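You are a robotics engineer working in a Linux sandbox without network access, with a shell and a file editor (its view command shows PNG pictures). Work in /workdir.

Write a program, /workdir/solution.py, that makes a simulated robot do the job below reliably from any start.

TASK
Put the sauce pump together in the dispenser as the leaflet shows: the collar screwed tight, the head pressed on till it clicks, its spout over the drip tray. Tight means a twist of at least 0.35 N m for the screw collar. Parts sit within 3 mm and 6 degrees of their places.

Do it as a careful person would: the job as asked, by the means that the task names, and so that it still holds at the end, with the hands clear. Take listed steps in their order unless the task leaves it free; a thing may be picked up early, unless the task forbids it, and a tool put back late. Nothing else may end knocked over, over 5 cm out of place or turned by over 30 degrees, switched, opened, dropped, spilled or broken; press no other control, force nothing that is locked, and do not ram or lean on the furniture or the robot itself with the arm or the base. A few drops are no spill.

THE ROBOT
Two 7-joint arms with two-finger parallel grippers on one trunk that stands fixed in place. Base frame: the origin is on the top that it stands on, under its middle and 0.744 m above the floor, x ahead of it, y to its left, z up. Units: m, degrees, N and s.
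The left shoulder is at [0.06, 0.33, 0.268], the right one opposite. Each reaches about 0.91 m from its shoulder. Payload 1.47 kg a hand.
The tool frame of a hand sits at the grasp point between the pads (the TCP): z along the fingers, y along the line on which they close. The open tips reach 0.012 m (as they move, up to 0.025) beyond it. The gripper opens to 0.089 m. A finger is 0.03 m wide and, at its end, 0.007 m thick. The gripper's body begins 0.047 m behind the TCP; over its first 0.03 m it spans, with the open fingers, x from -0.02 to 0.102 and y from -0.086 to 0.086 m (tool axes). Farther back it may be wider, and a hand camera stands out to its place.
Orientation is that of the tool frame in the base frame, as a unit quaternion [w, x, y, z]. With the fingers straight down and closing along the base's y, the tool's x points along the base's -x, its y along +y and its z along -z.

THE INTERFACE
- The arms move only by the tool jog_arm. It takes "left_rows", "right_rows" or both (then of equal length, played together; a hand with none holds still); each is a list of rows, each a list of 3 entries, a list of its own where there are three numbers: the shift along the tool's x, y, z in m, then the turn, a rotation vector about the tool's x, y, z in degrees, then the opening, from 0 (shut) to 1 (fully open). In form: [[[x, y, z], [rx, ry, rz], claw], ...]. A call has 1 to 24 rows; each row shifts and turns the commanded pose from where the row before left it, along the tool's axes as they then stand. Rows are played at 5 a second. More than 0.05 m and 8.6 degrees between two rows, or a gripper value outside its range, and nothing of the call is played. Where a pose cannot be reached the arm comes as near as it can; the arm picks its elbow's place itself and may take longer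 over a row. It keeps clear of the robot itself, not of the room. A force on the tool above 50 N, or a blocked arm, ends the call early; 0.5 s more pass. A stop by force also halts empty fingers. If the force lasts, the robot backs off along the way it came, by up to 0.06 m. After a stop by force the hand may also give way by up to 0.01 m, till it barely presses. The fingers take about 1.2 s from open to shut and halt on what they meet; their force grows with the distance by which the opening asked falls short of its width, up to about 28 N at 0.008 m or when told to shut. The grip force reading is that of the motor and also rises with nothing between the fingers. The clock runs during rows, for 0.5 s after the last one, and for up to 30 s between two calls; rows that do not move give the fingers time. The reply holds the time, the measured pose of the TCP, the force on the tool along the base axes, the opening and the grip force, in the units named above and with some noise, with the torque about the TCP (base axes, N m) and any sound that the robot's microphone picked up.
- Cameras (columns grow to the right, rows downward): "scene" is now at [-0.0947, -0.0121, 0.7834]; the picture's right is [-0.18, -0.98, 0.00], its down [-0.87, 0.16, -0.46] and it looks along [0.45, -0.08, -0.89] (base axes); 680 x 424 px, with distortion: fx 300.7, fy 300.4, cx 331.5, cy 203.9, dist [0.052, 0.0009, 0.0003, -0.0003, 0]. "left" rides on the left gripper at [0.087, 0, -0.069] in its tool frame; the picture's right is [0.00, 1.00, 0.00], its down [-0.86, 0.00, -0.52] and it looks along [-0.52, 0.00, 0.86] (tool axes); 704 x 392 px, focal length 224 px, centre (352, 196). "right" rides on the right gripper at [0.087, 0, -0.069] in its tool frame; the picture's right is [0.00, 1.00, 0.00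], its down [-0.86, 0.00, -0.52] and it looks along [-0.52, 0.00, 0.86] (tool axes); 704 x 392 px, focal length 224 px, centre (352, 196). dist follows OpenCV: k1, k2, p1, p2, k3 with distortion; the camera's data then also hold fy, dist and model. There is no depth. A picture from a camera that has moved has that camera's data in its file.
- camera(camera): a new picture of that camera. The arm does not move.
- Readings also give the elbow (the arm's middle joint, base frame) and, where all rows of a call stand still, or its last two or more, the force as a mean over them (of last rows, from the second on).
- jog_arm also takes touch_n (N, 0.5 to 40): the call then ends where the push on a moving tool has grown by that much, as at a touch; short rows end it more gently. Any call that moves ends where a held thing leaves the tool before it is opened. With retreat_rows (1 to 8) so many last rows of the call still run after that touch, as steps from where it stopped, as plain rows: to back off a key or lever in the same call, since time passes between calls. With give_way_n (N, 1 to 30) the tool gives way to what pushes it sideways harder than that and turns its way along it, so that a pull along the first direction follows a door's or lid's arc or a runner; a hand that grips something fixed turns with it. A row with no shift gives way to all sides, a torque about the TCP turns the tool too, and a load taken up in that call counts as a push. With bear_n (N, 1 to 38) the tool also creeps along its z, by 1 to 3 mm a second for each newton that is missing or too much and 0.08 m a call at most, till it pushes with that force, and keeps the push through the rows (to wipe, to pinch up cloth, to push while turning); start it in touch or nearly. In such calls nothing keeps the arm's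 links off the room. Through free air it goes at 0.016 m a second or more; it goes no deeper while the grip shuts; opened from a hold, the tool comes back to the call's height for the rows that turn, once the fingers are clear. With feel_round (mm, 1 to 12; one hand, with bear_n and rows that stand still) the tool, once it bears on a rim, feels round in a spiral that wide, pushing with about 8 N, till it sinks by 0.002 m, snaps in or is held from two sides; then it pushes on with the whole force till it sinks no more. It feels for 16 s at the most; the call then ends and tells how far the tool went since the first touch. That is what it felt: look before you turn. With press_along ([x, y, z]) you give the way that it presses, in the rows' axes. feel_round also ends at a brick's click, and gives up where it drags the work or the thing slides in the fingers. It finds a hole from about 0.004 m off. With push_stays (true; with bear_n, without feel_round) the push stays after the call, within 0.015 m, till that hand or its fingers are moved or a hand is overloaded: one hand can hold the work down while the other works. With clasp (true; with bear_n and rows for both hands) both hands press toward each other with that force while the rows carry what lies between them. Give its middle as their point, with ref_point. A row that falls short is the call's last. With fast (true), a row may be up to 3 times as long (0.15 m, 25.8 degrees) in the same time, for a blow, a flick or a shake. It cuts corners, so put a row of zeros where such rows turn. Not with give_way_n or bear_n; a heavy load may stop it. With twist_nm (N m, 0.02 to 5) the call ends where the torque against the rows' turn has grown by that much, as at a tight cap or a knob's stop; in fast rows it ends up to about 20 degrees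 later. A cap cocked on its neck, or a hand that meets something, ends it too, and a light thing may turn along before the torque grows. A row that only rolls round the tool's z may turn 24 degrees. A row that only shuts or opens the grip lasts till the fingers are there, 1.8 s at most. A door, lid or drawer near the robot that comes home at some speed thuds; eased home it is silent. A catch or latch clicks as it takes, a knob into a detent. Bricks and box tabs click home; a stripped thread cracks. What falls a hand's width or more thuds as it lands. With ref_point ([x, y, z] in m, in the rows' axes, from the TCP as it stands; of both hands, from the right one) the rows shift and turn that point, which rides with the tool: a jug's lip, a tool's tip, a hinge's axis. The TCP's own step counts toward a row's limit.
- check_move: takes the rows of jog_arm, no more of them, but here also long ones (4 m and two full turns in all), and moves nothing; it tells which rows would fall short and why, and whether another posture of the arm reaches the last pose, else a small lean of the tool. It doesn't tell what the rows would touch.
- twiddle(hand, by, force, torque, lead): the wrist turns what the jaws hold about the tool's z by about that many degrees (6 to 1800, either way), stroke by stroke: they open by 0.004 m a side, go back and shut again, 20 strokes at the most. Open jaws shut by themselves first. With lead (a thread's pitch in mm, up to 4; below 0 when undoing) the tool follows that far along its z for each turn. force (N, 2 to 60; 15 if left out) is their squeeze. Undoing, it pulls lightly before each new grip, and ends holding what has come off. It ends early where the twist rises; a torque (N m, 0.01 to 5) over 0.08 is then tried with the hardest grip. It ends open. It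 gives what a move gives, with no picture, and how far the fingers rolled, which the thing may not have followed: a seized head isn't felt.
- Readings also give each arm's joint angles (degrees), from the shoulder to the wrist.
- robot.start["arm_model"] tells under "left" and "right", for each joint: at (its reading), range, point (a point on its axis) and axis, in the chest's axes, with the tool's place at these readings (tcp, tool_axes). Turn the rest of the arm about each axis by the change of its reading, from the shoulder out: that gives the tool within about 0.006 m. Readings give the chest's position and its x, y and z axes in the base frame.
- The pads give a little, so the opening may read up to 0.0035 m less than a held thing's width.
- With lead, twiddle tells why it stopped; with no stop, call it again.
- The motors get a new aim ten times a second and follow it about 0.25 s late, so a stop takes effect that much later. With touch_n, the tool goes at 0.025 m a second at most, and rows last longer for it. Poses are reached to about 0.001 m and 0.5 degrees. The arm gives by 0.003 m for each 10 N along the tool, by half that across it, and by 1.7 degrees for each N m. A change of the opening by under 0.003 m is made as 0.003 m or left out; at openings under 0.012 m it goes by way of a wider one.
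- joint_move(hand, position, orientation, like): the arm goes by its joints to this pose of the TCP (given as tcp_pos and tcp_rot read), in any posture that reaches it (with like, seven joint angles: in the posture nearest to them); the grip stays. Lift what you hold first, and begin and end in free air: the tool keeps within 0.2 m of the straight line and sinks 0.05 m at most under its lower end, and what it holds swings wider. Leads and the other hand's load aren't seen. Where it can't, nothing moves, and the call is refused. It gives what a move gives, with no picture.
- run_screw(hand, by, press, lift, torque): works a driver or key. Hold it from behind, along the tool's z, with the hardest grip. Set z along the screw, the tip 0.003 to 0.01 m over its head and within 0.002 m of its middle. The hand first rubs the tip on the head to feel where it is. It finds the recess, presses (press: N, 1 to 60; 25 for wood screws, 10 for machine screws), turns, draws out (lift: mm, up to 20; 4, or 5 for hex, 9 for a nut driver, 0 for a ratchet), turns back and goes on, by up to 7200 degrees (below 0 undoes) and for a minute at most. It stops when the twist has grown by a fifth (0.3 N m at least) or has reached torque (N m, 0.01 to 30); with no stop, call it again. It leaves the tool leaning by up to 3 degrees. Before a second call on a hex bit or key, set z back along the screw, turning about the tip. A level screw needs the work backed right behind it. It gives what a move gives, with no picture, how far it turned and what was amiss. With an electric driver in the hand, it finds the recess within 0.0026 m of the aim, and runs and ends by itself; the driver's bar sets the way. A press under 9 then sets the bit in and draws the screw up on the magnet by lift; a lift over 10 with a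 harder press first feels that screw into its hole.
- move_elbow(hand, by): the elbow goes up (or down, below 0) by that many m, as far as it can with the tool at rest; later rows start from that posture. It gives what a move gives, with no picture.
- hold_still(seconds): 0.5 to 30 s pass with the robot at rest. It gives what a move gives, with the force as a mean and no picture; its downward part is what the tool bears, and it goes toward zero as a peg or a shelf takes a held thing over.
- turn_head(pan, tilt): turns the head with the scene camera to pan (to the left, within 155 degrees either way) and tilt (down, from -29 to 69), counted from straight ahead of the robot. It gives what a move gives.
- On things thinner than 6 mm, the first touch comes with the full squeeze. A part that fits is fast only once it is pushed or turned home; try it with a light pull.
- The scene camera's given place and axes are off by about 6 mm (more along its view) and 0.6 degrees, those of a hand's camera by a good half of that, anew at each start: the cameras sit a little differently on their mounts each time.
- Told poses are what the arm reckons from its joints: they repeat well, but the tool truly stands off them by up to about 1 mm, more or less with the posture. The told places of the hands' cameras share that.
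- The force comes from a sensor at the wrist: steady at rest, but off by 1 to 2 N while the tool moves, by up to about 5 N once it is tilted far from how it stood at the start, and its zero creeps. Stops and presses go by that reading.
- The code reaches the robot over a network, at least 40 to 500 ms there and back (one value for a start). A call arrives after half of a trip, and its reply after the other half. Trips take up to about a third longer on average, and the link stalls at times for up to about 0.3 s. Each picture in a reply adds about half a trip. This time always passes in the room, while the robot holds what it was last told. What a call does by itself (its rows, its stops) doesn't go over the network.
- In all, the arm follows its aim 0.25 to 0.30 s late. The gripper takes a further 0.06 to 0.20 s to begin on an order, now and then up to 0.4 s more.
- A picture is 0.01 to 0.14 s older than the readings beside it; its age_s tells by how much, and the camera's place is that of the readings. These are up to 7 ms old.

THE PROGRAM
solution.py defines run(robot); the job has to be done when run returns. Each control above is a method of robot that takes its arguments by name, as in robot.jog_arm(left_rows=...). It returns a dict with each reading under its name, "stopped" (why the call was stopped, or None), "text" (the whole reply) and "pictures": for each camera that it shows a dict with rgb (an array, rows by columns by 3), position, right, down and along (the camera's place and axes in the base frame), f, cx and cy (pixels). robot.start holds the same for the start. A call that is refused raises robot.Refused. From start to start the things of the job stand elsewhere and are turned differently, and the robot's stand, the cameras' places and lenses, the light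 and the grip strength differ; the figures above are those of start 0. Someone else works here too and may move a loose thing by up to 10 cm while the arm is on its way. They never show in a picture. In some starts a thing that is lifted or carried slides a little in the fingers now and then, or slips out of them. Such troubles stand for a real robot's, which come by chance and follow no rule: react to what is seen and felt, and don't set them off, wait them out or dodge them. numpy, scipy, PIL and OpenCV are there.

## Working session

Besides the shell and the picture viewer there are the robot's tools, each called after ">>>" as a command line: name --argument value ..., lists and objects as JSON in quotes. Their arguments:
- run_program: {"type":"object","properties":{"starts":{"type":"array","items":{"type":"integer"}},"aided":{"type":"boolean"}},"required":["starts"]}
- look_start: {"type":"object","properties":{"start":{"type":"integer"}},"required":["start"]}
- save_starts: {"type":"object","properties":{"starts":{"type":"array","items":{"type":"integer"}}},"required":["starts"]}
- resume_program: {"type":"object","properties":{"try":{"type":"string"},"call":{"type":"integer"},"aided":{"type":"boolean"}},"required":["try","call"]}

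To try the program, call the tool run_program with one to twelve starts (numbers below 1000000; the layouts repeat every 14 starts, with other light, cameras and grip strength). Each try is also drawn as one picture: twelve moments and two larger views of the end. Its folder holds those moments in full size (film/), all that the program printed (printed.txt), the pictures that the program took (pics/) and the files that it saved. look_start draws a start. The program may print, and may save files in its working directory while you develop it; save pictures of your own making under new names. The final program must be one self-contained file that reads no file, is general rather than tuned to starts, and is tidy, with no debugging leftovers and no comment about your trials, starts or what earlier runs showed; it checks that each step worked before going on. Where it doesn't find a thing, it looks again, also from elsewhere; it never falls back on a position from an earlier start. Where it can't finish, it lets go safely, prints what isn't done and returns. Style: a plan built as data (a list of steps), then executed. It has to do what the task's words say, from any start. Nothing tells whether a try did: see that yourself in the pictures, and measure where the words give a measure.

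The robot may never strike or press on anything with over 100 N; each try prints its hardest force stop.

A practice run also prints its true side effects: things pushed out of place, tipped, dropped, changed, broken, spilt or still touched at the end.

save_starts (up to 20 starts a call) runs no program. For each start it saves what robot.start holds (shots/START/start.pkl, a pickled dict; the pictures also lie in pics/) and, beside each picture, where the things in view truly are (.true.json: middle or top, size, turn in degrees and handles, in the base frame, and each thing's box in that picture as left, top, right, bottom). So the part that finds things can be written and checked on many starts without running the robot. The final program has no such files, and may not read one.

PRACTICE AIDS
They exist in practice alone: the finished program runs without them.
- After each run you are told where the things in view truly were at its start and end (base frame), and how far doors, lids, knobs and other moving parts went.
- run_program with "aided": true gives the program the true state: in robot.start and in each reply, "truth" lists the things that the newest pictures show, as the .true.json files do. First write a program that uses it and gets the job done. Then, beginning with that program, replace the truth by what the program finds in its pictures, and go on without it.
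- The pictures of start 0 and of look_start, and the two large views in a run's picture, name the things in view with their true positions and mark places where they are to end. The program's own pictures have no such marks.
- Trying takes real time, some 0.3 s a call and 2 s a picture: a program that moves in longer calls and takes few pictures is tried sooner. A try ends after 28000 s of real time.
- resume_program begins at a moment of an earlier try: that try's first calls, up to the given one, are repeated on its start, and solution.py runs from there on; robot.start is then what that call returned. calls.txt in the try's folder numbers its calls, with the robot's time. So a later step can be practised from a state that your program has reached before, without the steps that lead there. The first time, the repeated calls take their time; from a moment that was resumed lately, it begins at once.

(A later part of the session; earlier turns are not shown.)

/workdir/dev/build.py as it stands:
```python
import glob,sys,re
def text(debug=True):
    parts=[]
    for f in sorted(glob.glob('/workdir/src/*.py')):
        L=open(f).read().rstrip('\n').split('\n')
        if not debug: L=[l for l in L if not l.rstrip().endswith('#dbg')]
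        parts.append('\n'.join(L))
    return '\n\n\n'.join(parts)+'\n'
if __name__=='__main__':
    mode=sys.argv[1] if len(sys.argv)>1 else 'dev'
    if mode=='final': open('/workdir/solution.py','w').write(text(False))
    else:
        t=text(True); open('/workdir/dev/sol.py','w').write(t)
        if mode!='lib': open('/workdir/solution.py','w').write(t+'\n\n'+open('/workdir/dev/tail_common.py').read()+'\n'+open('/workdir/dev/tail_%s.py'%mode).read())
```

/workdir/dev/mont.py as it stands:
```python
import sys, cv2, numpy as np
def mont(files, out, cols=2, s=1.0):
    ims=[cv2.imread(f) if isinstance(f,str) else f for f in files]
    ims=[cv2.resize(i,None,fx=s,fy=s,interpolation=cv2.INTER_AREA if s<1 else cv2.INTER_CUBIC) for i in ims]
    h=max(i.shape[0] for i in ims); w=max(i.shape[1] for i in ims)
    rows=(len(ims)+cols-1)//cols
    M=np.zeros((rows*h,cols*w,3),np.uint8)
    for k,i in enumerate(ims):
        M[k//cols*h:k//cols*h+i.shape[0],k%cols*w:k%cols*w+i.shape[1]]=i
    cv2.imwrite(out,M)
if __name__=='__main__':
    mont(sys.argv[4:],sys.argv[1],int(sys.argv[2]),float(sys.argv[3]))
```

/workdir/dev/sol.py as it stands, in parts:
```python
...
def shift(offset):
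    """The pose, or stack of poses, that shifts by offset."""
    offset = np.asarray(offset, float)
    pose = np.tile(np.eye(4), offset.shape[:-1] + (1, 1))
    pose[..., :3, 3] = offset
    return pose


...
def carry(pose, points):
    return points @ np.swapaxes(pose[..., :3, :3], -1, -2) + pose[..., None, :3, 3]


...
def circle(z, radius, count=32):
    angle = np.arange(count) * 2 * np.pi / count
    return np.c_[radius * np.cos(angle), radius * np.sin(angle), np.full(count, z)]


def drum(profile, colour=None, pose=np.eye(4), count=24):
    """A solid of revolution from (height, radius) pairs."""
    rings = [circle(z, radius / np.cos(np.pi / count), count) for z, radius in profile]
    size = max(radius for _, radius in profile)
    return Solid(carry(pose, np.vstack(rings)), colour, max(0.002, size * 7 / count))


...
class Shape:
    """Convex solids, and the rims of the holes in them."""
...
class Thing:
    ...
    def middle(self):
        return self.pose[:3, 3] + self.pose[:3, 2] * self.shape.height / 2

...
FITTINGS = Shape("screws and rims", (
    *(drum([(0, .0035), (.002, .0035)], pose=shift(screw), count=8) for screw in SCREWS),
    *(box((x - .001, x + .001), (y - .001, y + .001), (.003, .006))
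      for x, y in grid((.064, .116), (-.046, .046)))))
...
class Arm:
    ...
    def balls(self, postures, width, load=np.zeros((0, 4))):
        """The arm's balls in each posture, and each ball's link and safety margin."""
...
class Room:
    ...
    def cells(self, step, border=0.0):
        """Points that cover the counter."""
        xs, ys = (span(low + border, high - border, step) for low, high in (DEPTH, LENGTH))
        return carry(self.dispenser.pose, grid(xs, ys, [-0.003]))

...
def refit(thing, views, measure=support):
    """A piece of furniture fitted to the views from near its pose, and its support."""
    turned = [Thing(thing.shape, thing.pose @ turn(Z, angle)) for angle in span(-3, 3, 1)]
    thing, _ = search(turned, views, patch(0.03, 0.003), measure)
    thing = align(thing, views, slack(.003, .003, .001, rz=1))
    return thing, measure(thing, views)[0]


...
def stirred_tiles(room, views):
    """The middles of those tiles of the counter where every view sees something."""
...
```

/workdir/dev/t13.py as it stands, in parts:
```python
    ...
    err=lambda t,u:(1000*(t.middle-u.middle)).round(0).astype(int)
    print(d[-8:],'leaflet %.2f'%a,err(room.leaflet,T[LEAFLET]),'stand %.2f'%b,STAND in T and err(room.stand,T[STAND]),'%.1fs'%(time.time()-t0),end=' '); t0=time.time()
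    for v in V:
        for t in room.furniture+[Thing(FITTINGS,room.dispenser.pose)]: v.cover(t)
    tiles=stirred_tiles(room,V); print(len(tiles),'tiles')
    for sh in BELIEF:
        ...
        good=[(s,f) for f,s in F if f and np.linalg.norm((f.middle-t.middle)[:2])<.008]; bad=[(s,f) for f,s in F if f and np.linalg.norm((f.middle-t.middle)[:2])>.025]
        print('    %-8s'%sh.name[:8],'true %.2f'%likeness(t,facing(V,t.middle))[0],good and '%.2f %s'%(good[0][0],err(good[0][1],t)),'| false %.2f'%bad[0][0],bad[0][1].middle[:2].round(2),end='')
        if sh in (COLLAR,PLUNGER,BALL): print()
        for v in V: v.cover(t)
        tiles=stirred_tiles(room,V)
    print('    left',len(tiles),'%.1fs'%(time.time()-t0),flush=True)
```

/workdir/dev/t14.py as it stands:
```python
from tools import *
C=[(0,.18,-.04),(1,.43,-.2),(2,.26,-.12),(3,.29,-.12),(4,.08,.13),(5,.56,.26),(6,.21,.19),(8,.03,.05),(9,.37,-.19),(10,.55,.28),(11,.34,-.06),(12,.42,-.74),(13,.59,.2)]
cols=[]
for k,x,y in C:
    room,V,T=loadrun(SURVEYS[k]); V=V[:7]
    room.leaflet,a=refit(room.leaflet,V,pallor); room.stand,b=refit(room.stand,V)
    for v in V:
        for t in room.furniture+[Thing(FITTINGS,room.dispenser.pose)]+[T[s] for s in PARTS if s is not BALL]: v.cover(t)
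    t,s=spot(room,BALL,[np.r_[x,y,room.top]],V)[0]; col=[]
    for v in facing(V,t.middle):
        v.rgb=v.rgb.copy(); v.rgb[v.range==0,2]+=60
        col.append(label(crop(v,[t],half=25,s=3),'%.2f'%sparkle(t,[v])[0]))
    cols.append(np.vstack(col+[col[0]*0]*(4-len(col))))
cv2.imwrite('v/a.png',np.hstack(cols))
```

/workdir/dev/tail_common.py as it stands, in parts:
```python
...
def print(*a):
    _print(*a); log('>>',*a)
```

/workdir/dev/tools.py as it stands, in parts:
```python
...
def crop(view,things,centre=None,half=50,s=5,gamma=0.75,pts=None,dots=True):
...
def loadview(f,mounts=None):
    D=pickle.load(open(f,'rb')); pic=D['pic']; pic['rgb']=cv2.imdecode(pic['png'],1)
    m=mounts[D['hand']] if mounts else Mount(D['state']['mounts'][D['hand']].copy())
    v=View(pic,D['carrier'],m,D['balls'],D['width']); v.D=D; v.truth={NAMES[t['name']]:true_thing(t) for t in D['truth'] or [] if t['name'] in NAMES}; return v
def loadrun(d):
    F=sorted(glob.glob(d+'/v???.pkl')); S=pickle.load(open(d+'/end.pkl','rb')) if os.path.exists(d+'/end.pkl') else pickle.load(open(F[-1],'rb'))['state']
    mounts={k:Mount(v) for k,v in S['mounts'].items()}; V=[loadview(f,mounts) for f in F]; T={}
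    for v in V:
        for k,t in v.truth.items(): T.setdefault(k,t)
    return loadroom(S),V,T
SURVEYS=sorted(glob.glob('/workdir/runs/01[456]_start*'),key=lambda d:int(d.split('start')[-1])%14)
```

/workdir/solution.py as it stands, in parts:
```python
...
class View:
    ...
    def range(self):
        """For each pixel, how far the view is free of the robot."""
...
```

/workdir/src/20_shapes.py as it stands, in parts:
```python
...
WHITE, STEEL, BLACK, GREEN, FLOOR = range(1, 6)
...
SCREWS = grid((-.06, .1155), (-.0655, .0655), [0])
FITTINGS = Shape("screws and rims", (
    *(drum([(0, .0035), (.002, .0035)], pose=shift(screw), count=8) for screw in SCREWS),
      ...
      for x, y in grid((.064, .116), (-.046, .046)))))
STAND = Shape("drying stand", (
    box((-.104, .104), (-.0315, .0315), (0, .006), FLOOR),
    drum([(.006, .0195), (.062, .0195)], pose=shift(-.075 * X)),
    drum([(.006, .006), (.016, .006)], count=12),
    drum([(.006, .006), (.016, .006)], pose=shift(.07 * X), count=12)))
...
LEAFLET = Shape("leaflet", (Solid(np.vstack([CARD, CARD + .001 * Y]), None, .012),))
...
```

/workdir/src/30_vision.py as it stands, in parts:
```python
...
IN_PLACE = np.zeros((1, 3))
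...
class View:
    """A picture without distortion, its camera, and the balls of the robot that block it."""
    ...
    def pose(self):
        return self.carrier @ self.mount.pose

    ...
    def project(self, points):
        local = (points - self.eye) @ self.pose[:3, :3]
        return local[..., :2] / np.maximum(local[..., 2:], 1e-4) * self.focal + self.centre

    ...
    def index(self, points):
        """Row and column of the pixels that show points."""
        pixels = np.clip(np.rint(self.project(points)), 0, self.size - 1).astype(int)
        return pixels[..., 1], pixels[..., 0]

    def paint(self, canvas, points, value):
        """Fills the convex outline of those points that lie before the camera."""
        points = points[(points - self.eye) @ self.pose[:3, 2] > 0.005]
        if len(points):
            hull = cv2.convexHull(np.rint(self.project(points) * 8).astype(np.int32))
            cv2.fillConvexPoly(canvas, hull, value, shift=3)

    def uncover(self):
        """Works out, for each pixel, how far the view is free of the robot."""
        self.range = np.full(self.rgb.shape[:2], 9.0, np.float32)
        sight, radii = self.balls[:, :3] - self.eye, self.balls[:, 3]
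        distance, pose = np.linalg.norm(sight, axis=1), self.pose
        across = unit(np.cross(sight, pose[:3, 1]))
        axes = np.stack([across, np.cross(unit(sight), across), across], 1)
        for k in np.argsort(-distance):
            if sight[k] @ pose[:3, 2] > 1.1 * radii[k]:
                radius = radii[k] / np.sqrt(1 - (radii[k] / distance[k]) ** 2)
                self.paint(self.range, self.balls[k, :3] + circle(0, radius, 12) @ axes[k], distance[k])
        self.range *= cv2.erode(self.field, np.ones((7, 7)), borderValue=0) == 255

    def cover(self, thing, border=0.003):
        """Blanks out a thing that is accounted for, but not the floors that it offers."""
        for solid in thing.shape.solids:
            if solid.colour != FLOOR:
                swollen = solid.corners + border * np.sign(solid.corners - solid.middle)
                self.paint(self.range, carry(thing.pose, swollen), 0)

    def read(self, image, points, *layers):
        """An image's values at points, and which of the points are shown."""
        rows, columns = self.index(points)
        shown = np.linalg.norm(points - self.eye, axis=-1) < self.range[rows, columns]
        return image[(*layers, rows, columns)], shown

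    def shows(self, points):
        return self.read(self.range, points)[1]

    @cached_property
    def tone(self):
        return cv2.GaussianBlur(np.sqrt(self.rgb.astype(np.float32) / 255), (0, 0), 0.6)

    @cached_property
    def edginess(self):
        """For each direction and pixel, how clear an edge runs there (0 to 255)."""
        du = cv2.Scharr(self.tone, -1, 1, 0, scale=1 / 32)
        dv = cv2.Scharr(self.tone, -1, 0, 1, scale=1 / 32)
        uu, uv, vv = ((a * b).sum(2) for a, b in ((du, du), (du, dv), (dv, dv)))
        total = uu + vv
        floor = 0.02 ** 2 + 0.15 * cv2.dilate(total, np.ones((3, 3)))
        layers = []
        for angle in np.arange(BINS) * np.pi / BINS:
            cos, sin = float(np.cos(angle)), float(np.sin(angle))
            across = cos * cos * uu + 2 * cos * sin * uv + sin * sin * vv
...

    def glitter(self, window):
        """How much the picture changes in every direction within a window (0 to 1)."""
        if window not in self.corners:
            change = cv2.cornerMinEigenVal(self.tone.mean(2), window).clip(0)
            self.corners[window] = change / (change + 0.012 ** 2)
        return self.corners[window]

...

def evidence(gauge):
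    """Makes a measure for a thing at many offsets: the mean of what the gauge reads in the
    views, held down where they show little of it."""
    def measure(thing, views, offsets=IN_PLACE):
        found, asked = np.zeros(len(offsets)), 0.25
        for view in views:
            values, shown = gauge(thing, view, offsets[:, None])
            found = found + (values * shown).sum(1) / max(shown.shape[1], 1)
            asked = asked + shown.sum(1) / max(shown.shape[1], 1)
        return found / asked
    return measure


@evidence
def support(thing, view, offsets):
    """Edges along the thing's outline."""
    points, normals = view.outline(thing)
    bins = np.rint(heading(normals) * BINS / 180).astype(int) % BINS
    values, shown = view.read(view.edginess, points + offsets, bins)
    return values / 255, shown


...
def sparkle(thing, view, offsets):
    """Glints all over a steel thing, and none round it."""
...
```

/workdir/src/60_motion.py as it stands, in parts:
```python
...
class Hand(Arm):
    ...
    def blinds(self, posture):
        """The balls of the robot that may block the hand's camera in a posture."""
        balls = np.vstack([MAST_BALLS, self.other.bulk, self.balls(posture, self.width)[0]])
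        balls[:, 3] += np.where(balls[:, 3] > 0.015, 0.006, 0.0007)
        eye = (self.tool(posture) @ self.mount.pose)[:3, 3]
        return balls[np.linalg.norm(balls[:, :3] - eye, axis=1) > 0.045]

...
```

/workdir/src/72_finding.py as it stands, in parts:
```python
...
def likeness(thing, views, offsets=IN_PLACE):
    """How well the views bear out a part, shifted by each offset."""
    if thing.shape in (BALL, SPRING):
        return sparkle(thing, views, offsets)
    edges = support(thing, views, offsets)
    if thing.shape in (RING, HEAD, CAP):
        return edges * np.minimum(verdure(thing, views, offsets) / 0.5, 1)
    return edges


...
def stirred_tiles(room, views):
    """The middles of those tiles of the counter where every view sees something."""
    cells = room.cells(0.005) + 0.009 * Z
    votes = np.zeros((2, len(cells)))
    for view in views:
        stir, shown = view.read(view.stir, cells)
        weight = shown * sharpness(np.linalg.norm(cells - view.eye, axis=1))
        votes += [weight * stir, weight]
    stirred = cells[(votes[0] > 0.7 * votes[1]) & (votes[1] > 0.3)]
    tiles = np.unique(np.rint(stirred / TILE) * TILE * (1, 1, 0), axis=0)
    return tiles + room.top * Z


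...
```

View /workdir/v/a.png

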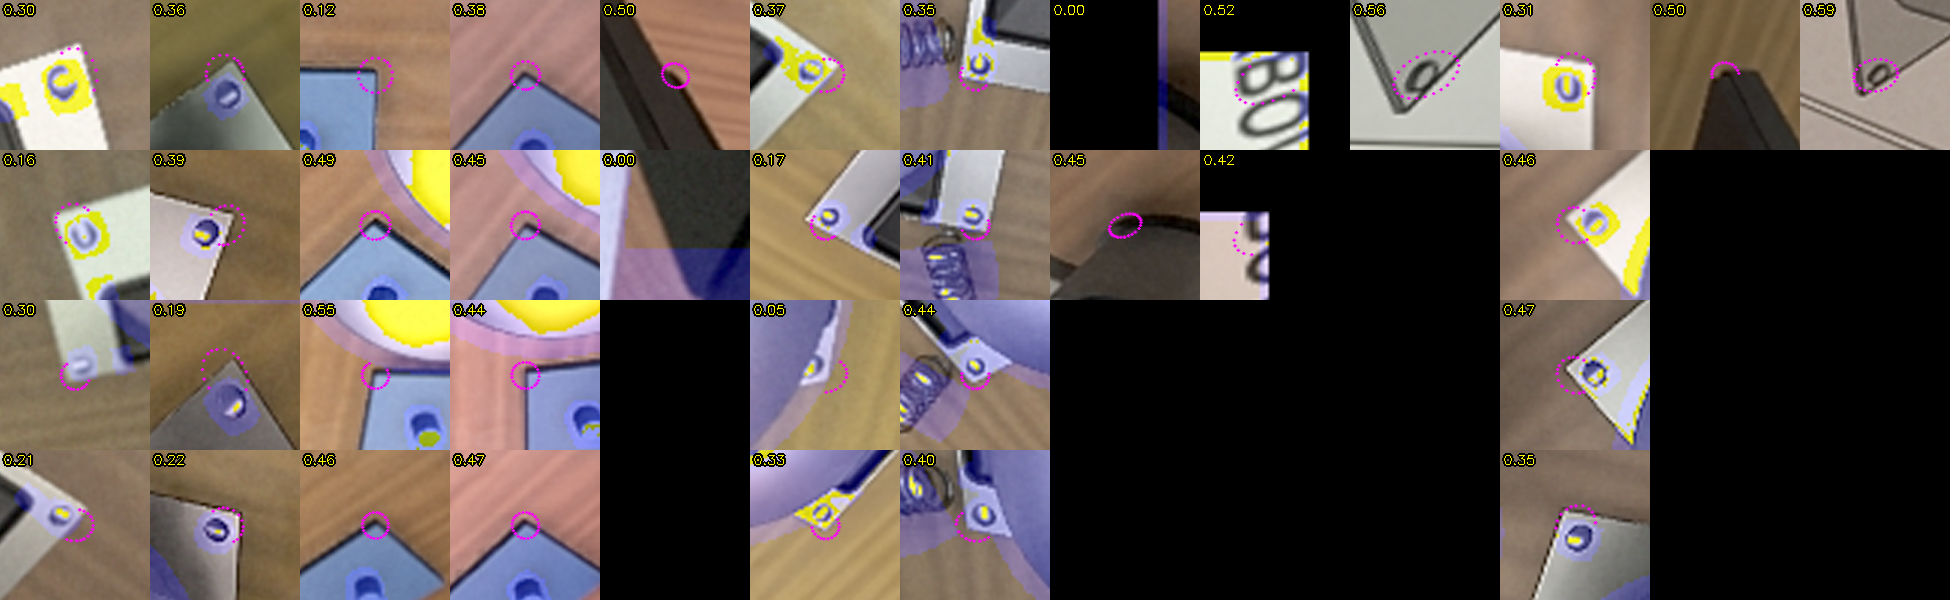

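```bash
cd /workdir && python - <<'E'
p='src/30_vision.py'; s=open(p).read()
a=s.index("    def paint(self"); b=s.index("    def uncover(self")
s=s[:a]+'''    def paint(self, canvas, points, value):
        """Fills the outline of the points' convex hull, as far as it lies before the camera."""
        depth = (points - self.eye) @ self.pose[:3, 2] - 0.01
        front, back = depth > 0, depth <= 0
        if front.any():
            share = (depth[front, None] / (depth[front, None] - depth[back]))[..., None]
            cuts = points[front, None] * (1 - share) + points[back] * share
            pixels = self.project(np.vstack([points[front], cuts.reshape(-1, 3)]))
            cv2.fillConvexPoly(canvas, cv2.convexHull(np.rint(pixels * 8).astype(np.int32)), value, shift=3)

'''+s[b:]
s=s.replace("        self.range *= cv2.erode(self.field, np.ones((7, 7)), borderValue=0) == 255\n","        self.range = cv2.erode(self.range * (self.field == 255), np.ones((5, 5)), borderValue=0)\n")
a=s.index("    def cover(self"); b=s.index("    def read(self")
s=s[:a]+'''    def cover(self, thing, border=0.003):
        """Blanks out a thing that is accounted for; of its floors, only the rims."""
        for solid in thing.shape.solids:
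            blank, outward = np.zeros_like(self.field), border * np.sign(solid.corners - solid.middle)
            self.paint(blank, carry(thing.pose, solid.corners + outward), 1)
            if solid.colour == FLOOR:
                face = (solid.corners - 1.5 * outward * (1, 1, 0))[outward[:, 2] > 0]
                self.paint(blank, carry(thing.pose, face), 0)
            self.range[blank > 0] = 0

'''+s[b:]
open(p,'w').write(s)
p='src/20_shapes.py'; s=open(p).read()
a=s.index("FITTINGS = "); b=s.index("STAND = Shape")
s=s[:a]+'''FITTINGS = Shape("screws", tuple(drum([(0, .0035), (.002, .0035)], pose=shift(screw), count=8)
                                 for screw in SCREWS))
'''+s[b:]
open(p,'w').write(s)
p='src/72_finding.py'; s=open(p).read()
s=s.replace("room.cells(0.005) +","room.cells(0.005, border=0.02) +")
open(p,'w').write(s)
E
cat > dev/par.sh <<'E'
export OMP_NUM_THREADS=1; cd /workdir; python dev/build.py lib; (python $1 0 1 2 3 4 5 6 > /tmp/a.txt 2>&1 & sleep 1; python $1 7 8 9 10 11 12 13 > /tmp/b.txt 2>&1; wait); cat /tmp/a.txt /tmp/b.txt | cut -c1-${2:-220}
E
python - <<'E'
p='/workdir/dev/t13.py'; s=open(p).read()
s=s.replace("""    print(d[-8:],'leaflet %.2f'%a,err(room.leaflet,T[LEAFLET]),'stand %.2f'%b,STAND in T and err(room.stand,T[STAND]),'%.1fs'%(time.time()-t0),end=' '); t0=time.time()""","    print(d[-3:],end=' ')")
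s=s.replace("print(len(tiles),'tiles')","print(len(tiles),end=' ')")
a=s.index("        print('    %-8s'"); b=s.index("        for v in V: v.cover(t)\n        tiles")
s=s[:a]+"        print('%s %.2f/%.2f'%(sh.name[:3],good[0][0] if good else 0,bad[0][0]),bad[0][1].middle[:2].round(2) if bad[0][0]>.27 else '',end='  ')\n"+s[b:]
open(p,'w').write(s)
E
bash dev/par.sh dev/t13.py
```

```text
t14 162 hea 0.43/0.12   por 0.53/0.06   col 0.46/0.26   bar 0.39/0.20   plu 0.32/0.25   spr 0.61/0.32 [ 0.21 -0.12]  bal 0.70/0.49 [ 0.19 -0.06]      left 151 7.5s
rt1 180 hea 0.51/0.13   por 0.46/0.11   col 0.61/0.22   bar 0.40/0.19   plu 0.40/0.24   spr 0.65/0.32 [ 0.69 -0.28]  bal 0.56/0.49 [ 0.26 -0.18]      left 175 8.6s
rt2 171 hea 0.39/0.17   por 0.61/0.01   col 0.59/0.25   bar 0.46/0.24   plu 0.45/0.33 [ 0.41 -0.19]  spr 0.60/0.52 [ 0.35 -0.14]  bal 0.81/0.52 [ 0.25 -0.26]      left 168 8.6s
rt3 176 hea 0.45/0.20   por 0.52/0.00   col 0.61/0.25   bar 0.43/0.19   plu 0.42/0.28 [ 0.45 -0.18]  spr 0.75/0.39 [ 0.18 -0.23]  bal 0.63/0.51 [ 0.38 -0.32]      left 167 8.0s
rt4 173 hea 0.41/0.16   por 0.49/0.05   col 0.55/0.24   bar 0.48/0.20   plu 0.41/0.28 [ 0.49 -0.02]  spr 0.60/0.41 [0.1  0.11]  bal 0.71/0.53 [0.08 0.13]      left 161 8.0s
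rt5 178 hea 0.49/0.16   por 0.52/0.01   col 0.53/0.21   bar 0.43/0.19   plu 0.46/0.25   spr 0.71/0.34 [0.78 0.31]  bal 0.60/0.54 [0.45 0.23]      left 161 8.8s
rt6 188 hea 0.44/0.20   por 0.49/0.02   col 0.56/0.24   bar 0.44/0.20   plu 0.39/0.26   spr 0.44/0.43 [0.91 0.42]  bal 0.60/0.68 [0.22 0.2 ]      left 174 7.9s
rt7 145 hea 0.48/0.16   por 0.51/0.01   col 0.49/0.28 [0.4  0.04]  bar 0.25/0.18   plu 0.39/0.32 [0.4  0.03]  spr 0.00/0.39 [-0.03  0.3 ]  bal 0.66/0.75 [0.34 0.2 ]      left 138 6.9s
rt8 166 hea 0.45/0.12   por 0.55/0.01   col 0.57/0.21   bar 0.28/0.18   plu 0.41/0.23   spr 0.69/0.30 [ 0.45 -0.18]  bal 0.70/0.54 [ 0.61 -0.2 ]      left 150 7.8s
rt9 177 hea 0.50/0.26   por 0.54/0.04   col 0.55/0.28 [0.28 0.12]  bar 0.34/0.26   plu 0.30/0.34 [0.29 0.11]  spr 0.53/0.36 [-0.02  0.31]  bal 0.58/0.60 [0.19 0.26]      left 169 8.4s
t10 185 hea 0.41/0.18   por 0.52/0.02   col 0.45/0.39 [ 0.32 -0.08]  bar 0.34/0.27 [ 0.33 -0.09]  plu 0.35/0.33 [ 0.34 -0.08]  spr 0.69/0.37 [-0.02  0.3 ]  bal 0.66/0.63 [ 0.22 -0.2 ]      left 173 8.3s
t11 191 hea 0.40/0.20   por 0.54/0.01   col 0.53/0.23   bar 0.47/0.23   plu 0.42/0.32 [ 0.38 -0.14]  spr 0.62/0.28 [ 0.3 -0.3]  bal 0.74/0.58 [ 0.26 -0.26]      left 178 8.7s
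t12 175 hea 0.41/0.15   por 0.49/0.02   col 0.49/0.25   bar 0.47/0.19   plu 0.40/0.26   spr 0.61/0.37 [ 0.56 -0.02]  bal 0.73/0.55 [ 0.08 -0.22]      left 168 8.0s
t13 179 hea 0.48/0.17   por 0.57/0.01   col 0.62/0.29 [ 0.3  -0.08]  bar 0.49/0.25   plu 0.32/0.33 [ 0.31 -0.07]  spr 0.54/0.39 [0.06 0.03]  bal 0.61/0.60 [ 0.21 -0.2 ]      left 170 8.8s
```

```bash
cd /workdir && sed -i 's/^C=.*/C=[(0,.19,-.06),(1,.26,-.18),(2,.25,-.26),(3,.38,-.32),(4,.08,.13),(5,.45,.23),(8,.61,-.2),(9,.19,.26),(10,.22,-.2),(11,.26,-.26),(12,.08,-.22),(13,.21,-.2)]/; s/v.rgb\[v.range==0,2\]+=60/v.rgb[v.range<1,:2]\/\/=2/' dev/t14.py && cat >> dev/t14.py <<'E'
ims=[]
for k in (0,10,13):
    room,V,T=loadrun(SURVEYS[k]); V=V[:7]
    room.leaflet,a=refit(room.leaflet,V,pallor); room.stand,b=refit(room.stand,V)
    for v in V:
        for t in room.furniture+[Thing(FITTINGS,room.dispenser.pose)]: v.cover(t)
    v=V[1]; im=v.rgb[:,:,::-1].copy(); im[v.range<1,1:]//=2
    for u in v.project(stirred_tiles(room,V)): 
        if abs(u).max()<2000: cv2.circle(im,(int(u[0]),int(u[1])),2,(0,255,255),-1)
    ims.append(cv2.resize(im,(600,334)))
cv2.imwrite('v/a.png',np.vstack([np.hstack(cols),np.hstack(ims)]))
E
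python dev/t14.py
```

```text
(no output)
```

View /workdir/v/a.png

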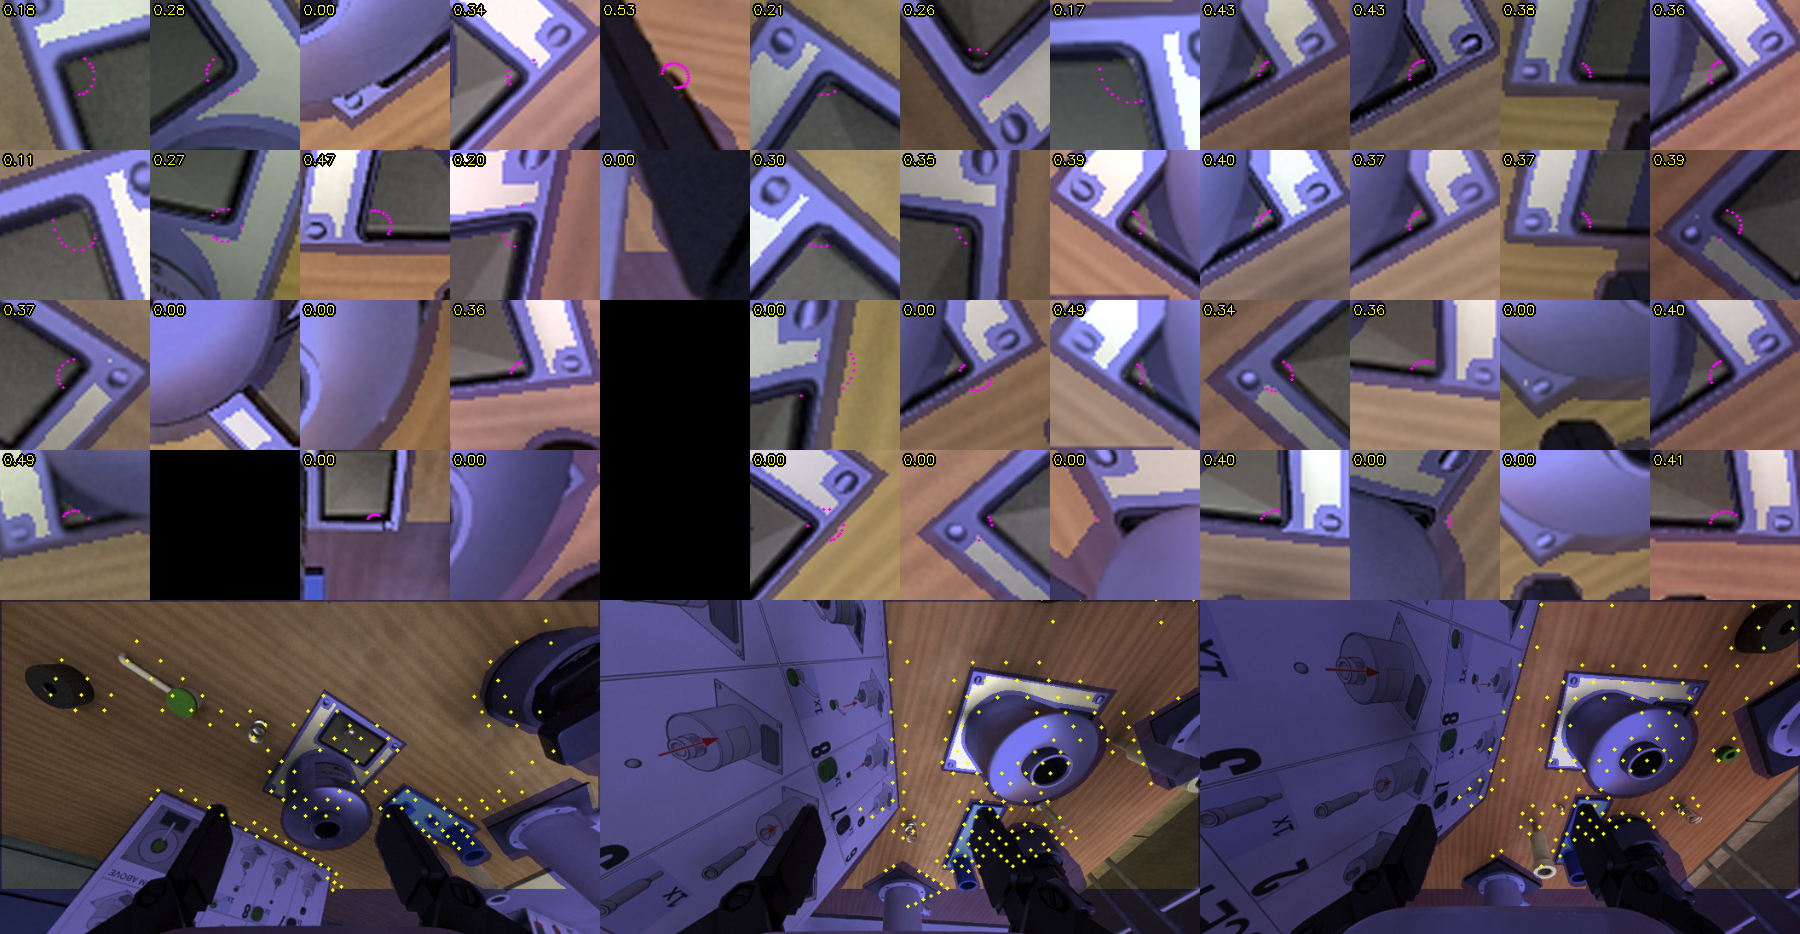

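```bash
cd /workdir && python - <<'E'
p='src/30_vision.py'; s=open(p).read()
a=s.index("    @cached_property\n    def stir"); b=s.index("    def glitter(")
s=s[:a]+'''    @cached_property
    def oddness(self):
        """Where the picture is not that of a plain surface."""
        levels = (255 * self.tone).astype(np.uint8)
        odd = cv2.absdiff(levels, cv2.medianBlur(levels, 41)).max(2) > 16
        return cv2.medianBlur(odd.astype(np.uint8), 3)

'''+s[b:]
a=s.index("def evidence(gauge)"); b=s.index("@evidence\ndef support")
s=s[:a]+'''def evidence(gauge):
    """Makes a measure for a thing at many offsets: the mean of what the gauge reads in the
    views, held down where they show little of it, the more so the stricter it is."""
    def measure(thing, views, offsets=IN_PLACE, strictness=0.25):
        found, asked = np.zeros(len(offsets)), 0.2
        for view in views:
            values, shown = gauge(thing, view, offsets[:, None])
            count = max(shown.shape[1], 1)
            share = shown.sum(1) / count
            found = found + share * (values * shown).sum(1) / count
            asked = asked + share * (share + strictness * (1 - share))
        return found / asked
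    return measure


'''+s[b:]
open(p,'w').write(s)
p='src/72_finding.py'; s=open(p).read()
s=s.replace("view.read(view.stir, cells)","view.read(cv2.dilate(view.oddness * (view.range > 1), np.ones((9, 9))), cells)")
s=s.replace("sparkle(thing, views, offsets)","sparkle(thing, views, offsets, 0.8)").replace("edges = support(thing, views, offsets)","edges = support(thing, views, offsets, 0.6)")
open(p,'w').write(s)
p='src/60_motion.py'; s=open(p).read()
s=s.replace("np.where(balls[:, 3] > 0.015, 0.006, 0.0007)","np.where(balls[:, 3] > 0.005, 0.006, 0.0007)")
open(p,'w').write(s)
p='dev/tools.py'; s=open(p).read()
s=s.replace("    v=View(pic,D['carrier'],m,D['balls']","    if int(f.split('runs/')[1][:3])<=16: D['balls'][:,3]+=np.where((D['balls'][:,3]>.005)&(D['balls'][:,3]<.016),.0053,0)\n    v=View(pic,D['carrier'],m,D['balls']")
open(p,'w').write(s)
E
bash dev/par.sh dev/t13.py
```

```text
t14 118 hea 0.44/0.11   por 0.53/0.04   col 0.46/0.17   bar 0.32/0.15   plu 0.30/0.21   spr 0.63/0.28 [ 0.22 -0.12]  bal 0.67/0.30 [ 0.19 -0.07]      left 96 6.0s
rt1 133 hea 0.49/0.13   por 0.47/0.04   col 0.62/0.21   bar 0.38/0.15   plu 0.40/0.20   spr 0.58/0.24   bal 0.58/0.32 [0.14 0.39]      left 104 6.5s
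rt2 130 hea 0.40/0.18   por 0.62/0.01   col 0.57/0.18   bar 0.40/0.17   plu 0.29/0.23   spr 0.61/0.42 [ 0.35 -0.14]  bal 0.82/0.52 [ 0.06 -0.02]      left 115 6.6s
rt3 133 hea 0.41/0.17   por 0.52/0.00   col 0.62/0.19   bar 0.41/0.15   plu 0.42/0.22   spr 0.76/0.28 [ 0.2  -0.24]  bal 0.57/0.29 [ 0.37 -0.32]      left 104 6.4s
rt4 142 hea 0.39/0.14   por 0.47/0.03   col 0.53/0.20   bar 0.47/0.16   plu 0.41/0.22   spr 0.57/0.38 [0.4  0.03]  bal 0.72/0.34 [ 0.01 -0.05]      left 110 6.4s
rt5 143 hea 0.45/0.16   por 0.53/0.01   col 0.49/0.21   bar 0.42/0.19   plu 0.44/0.24   spr 0.72/0.34 [0.78 0.31]  bal 0.60/0.33 [0.1  0.43]      left 107 7.0s
rt6 152 hea 0.44/0.17   por 0.49/0.01   col 0.52/0.18   bar 0.42/0.18   plu 0.35/0.23   spr 0.44/0.33 [0.64 0.4 ]  bal 0.61/0.47 [0.88 0.46]      left 125 6.1s
rt7 112 hea 0.49/0.15   por 0.52/0.01   col 0.48/0.18   bar 0.13/0.15   plu 0.39/0.21   spr 0.00/0.28 [0.47 0.26]  bal 0.67/0.51 [0.36 0.24]      left 91 5.5s
rt8 136 hea 0.41/0.13   por 0.56/0.01   col 0.58/0.20   bar 0.11/0.16   plu 0.42/0.22   spr 0.68/0.30 [ 0.45 -0.18]  bal 0.71/0.46 [0.03 0.05]      left 96 6.2s
rt9 141 hea 0.51/0.23   por 0.51/0.02   col 0.55/0.18   bar 0.30/0.17   plu 0.30/0.18   spr 0.55/0.27 [-0.02  0.3 ]  bal 0.56/0.31 [-0.03  0.26]      left 112 6.8s
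t10 146 hea 0.43/0.19   por 0.53/0.01   col 0.43/0.20   bar 0.31/0.17   plu 0.36/0.22   spr 0.70/0.28 [-0.02  0.3 ]  bal 0.68/0.47 [0.06 0.02]      left 107 6.6s
t11 138 hea 0.39/0.18   por 0.52/0.01   col 0.52/0.20   bar 0.48/0.18   plu 0.42/0.18   spr 0.53/0.28 [ 0.3 -0.3]  bal 0.75/0.48 [0.05 0.02]      left 110 6.3s
t12 116 hea 0.42/0.15   por 0.49/0.02   col 0.50/0.18   bar 0.43/0.19   plu 0.40/0.20   spr 0.57/0.36 [ 0.24 -0.02]  bal 0.74/0.31 [ 0.43 -0.74]      left 85 5.2s
t13 133 hea 0.46/0.14   por 0.59/0.01   col 0.63/0.22   bar 0.46/0.20   plu 0.30/0.22   spr 0.55/0.34 [0.05 0.03]  bal 0.62/0.49 [0.04 0.04]      left 103 6.2s
```

```bash
cd /workdir && cat > dev/t15.py <<'E'
from tools import *
ims=[]
for k,P in ((12,(.04,0,0)),(13,(.04,0,0)),(10,(.04,0,0)),(9,(.04,0,0)),(1,(.06,.33,0)),(2,(.06,-.33,0))):
    room,V,T=loadrun(SURVEYS[k]); P=np.array(P)
    for v in sorted([v for v in V if abs(v.project(P)-(352,170)).max()<330 and abs(v.project(P)[1]-170)<150],key=lambda v:np.linalg.norm(v.eye-P))[:2]:
        for t in room.furniture: v.cover(t)
        v.rgb=(255*(v.rgb/255)**.6).astype(np.uint8); m=(v.range<1).astype(np.uint8); v.rgb[cv2.morphologyEx(m,cv2.MORPH_GRADIENT,np.ones((2,2)))>0]=(0,255,0)
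        ims.append(crop(v,[],centre=v.project(P),half=(100,80),s=1.6,pts=circle(room.top,.06)+(P*(1,1,0) if P[1] else 0)))
mont(ims,'v/a.png',6)
E
python dev/t15.py
```

```text
(no output)
```

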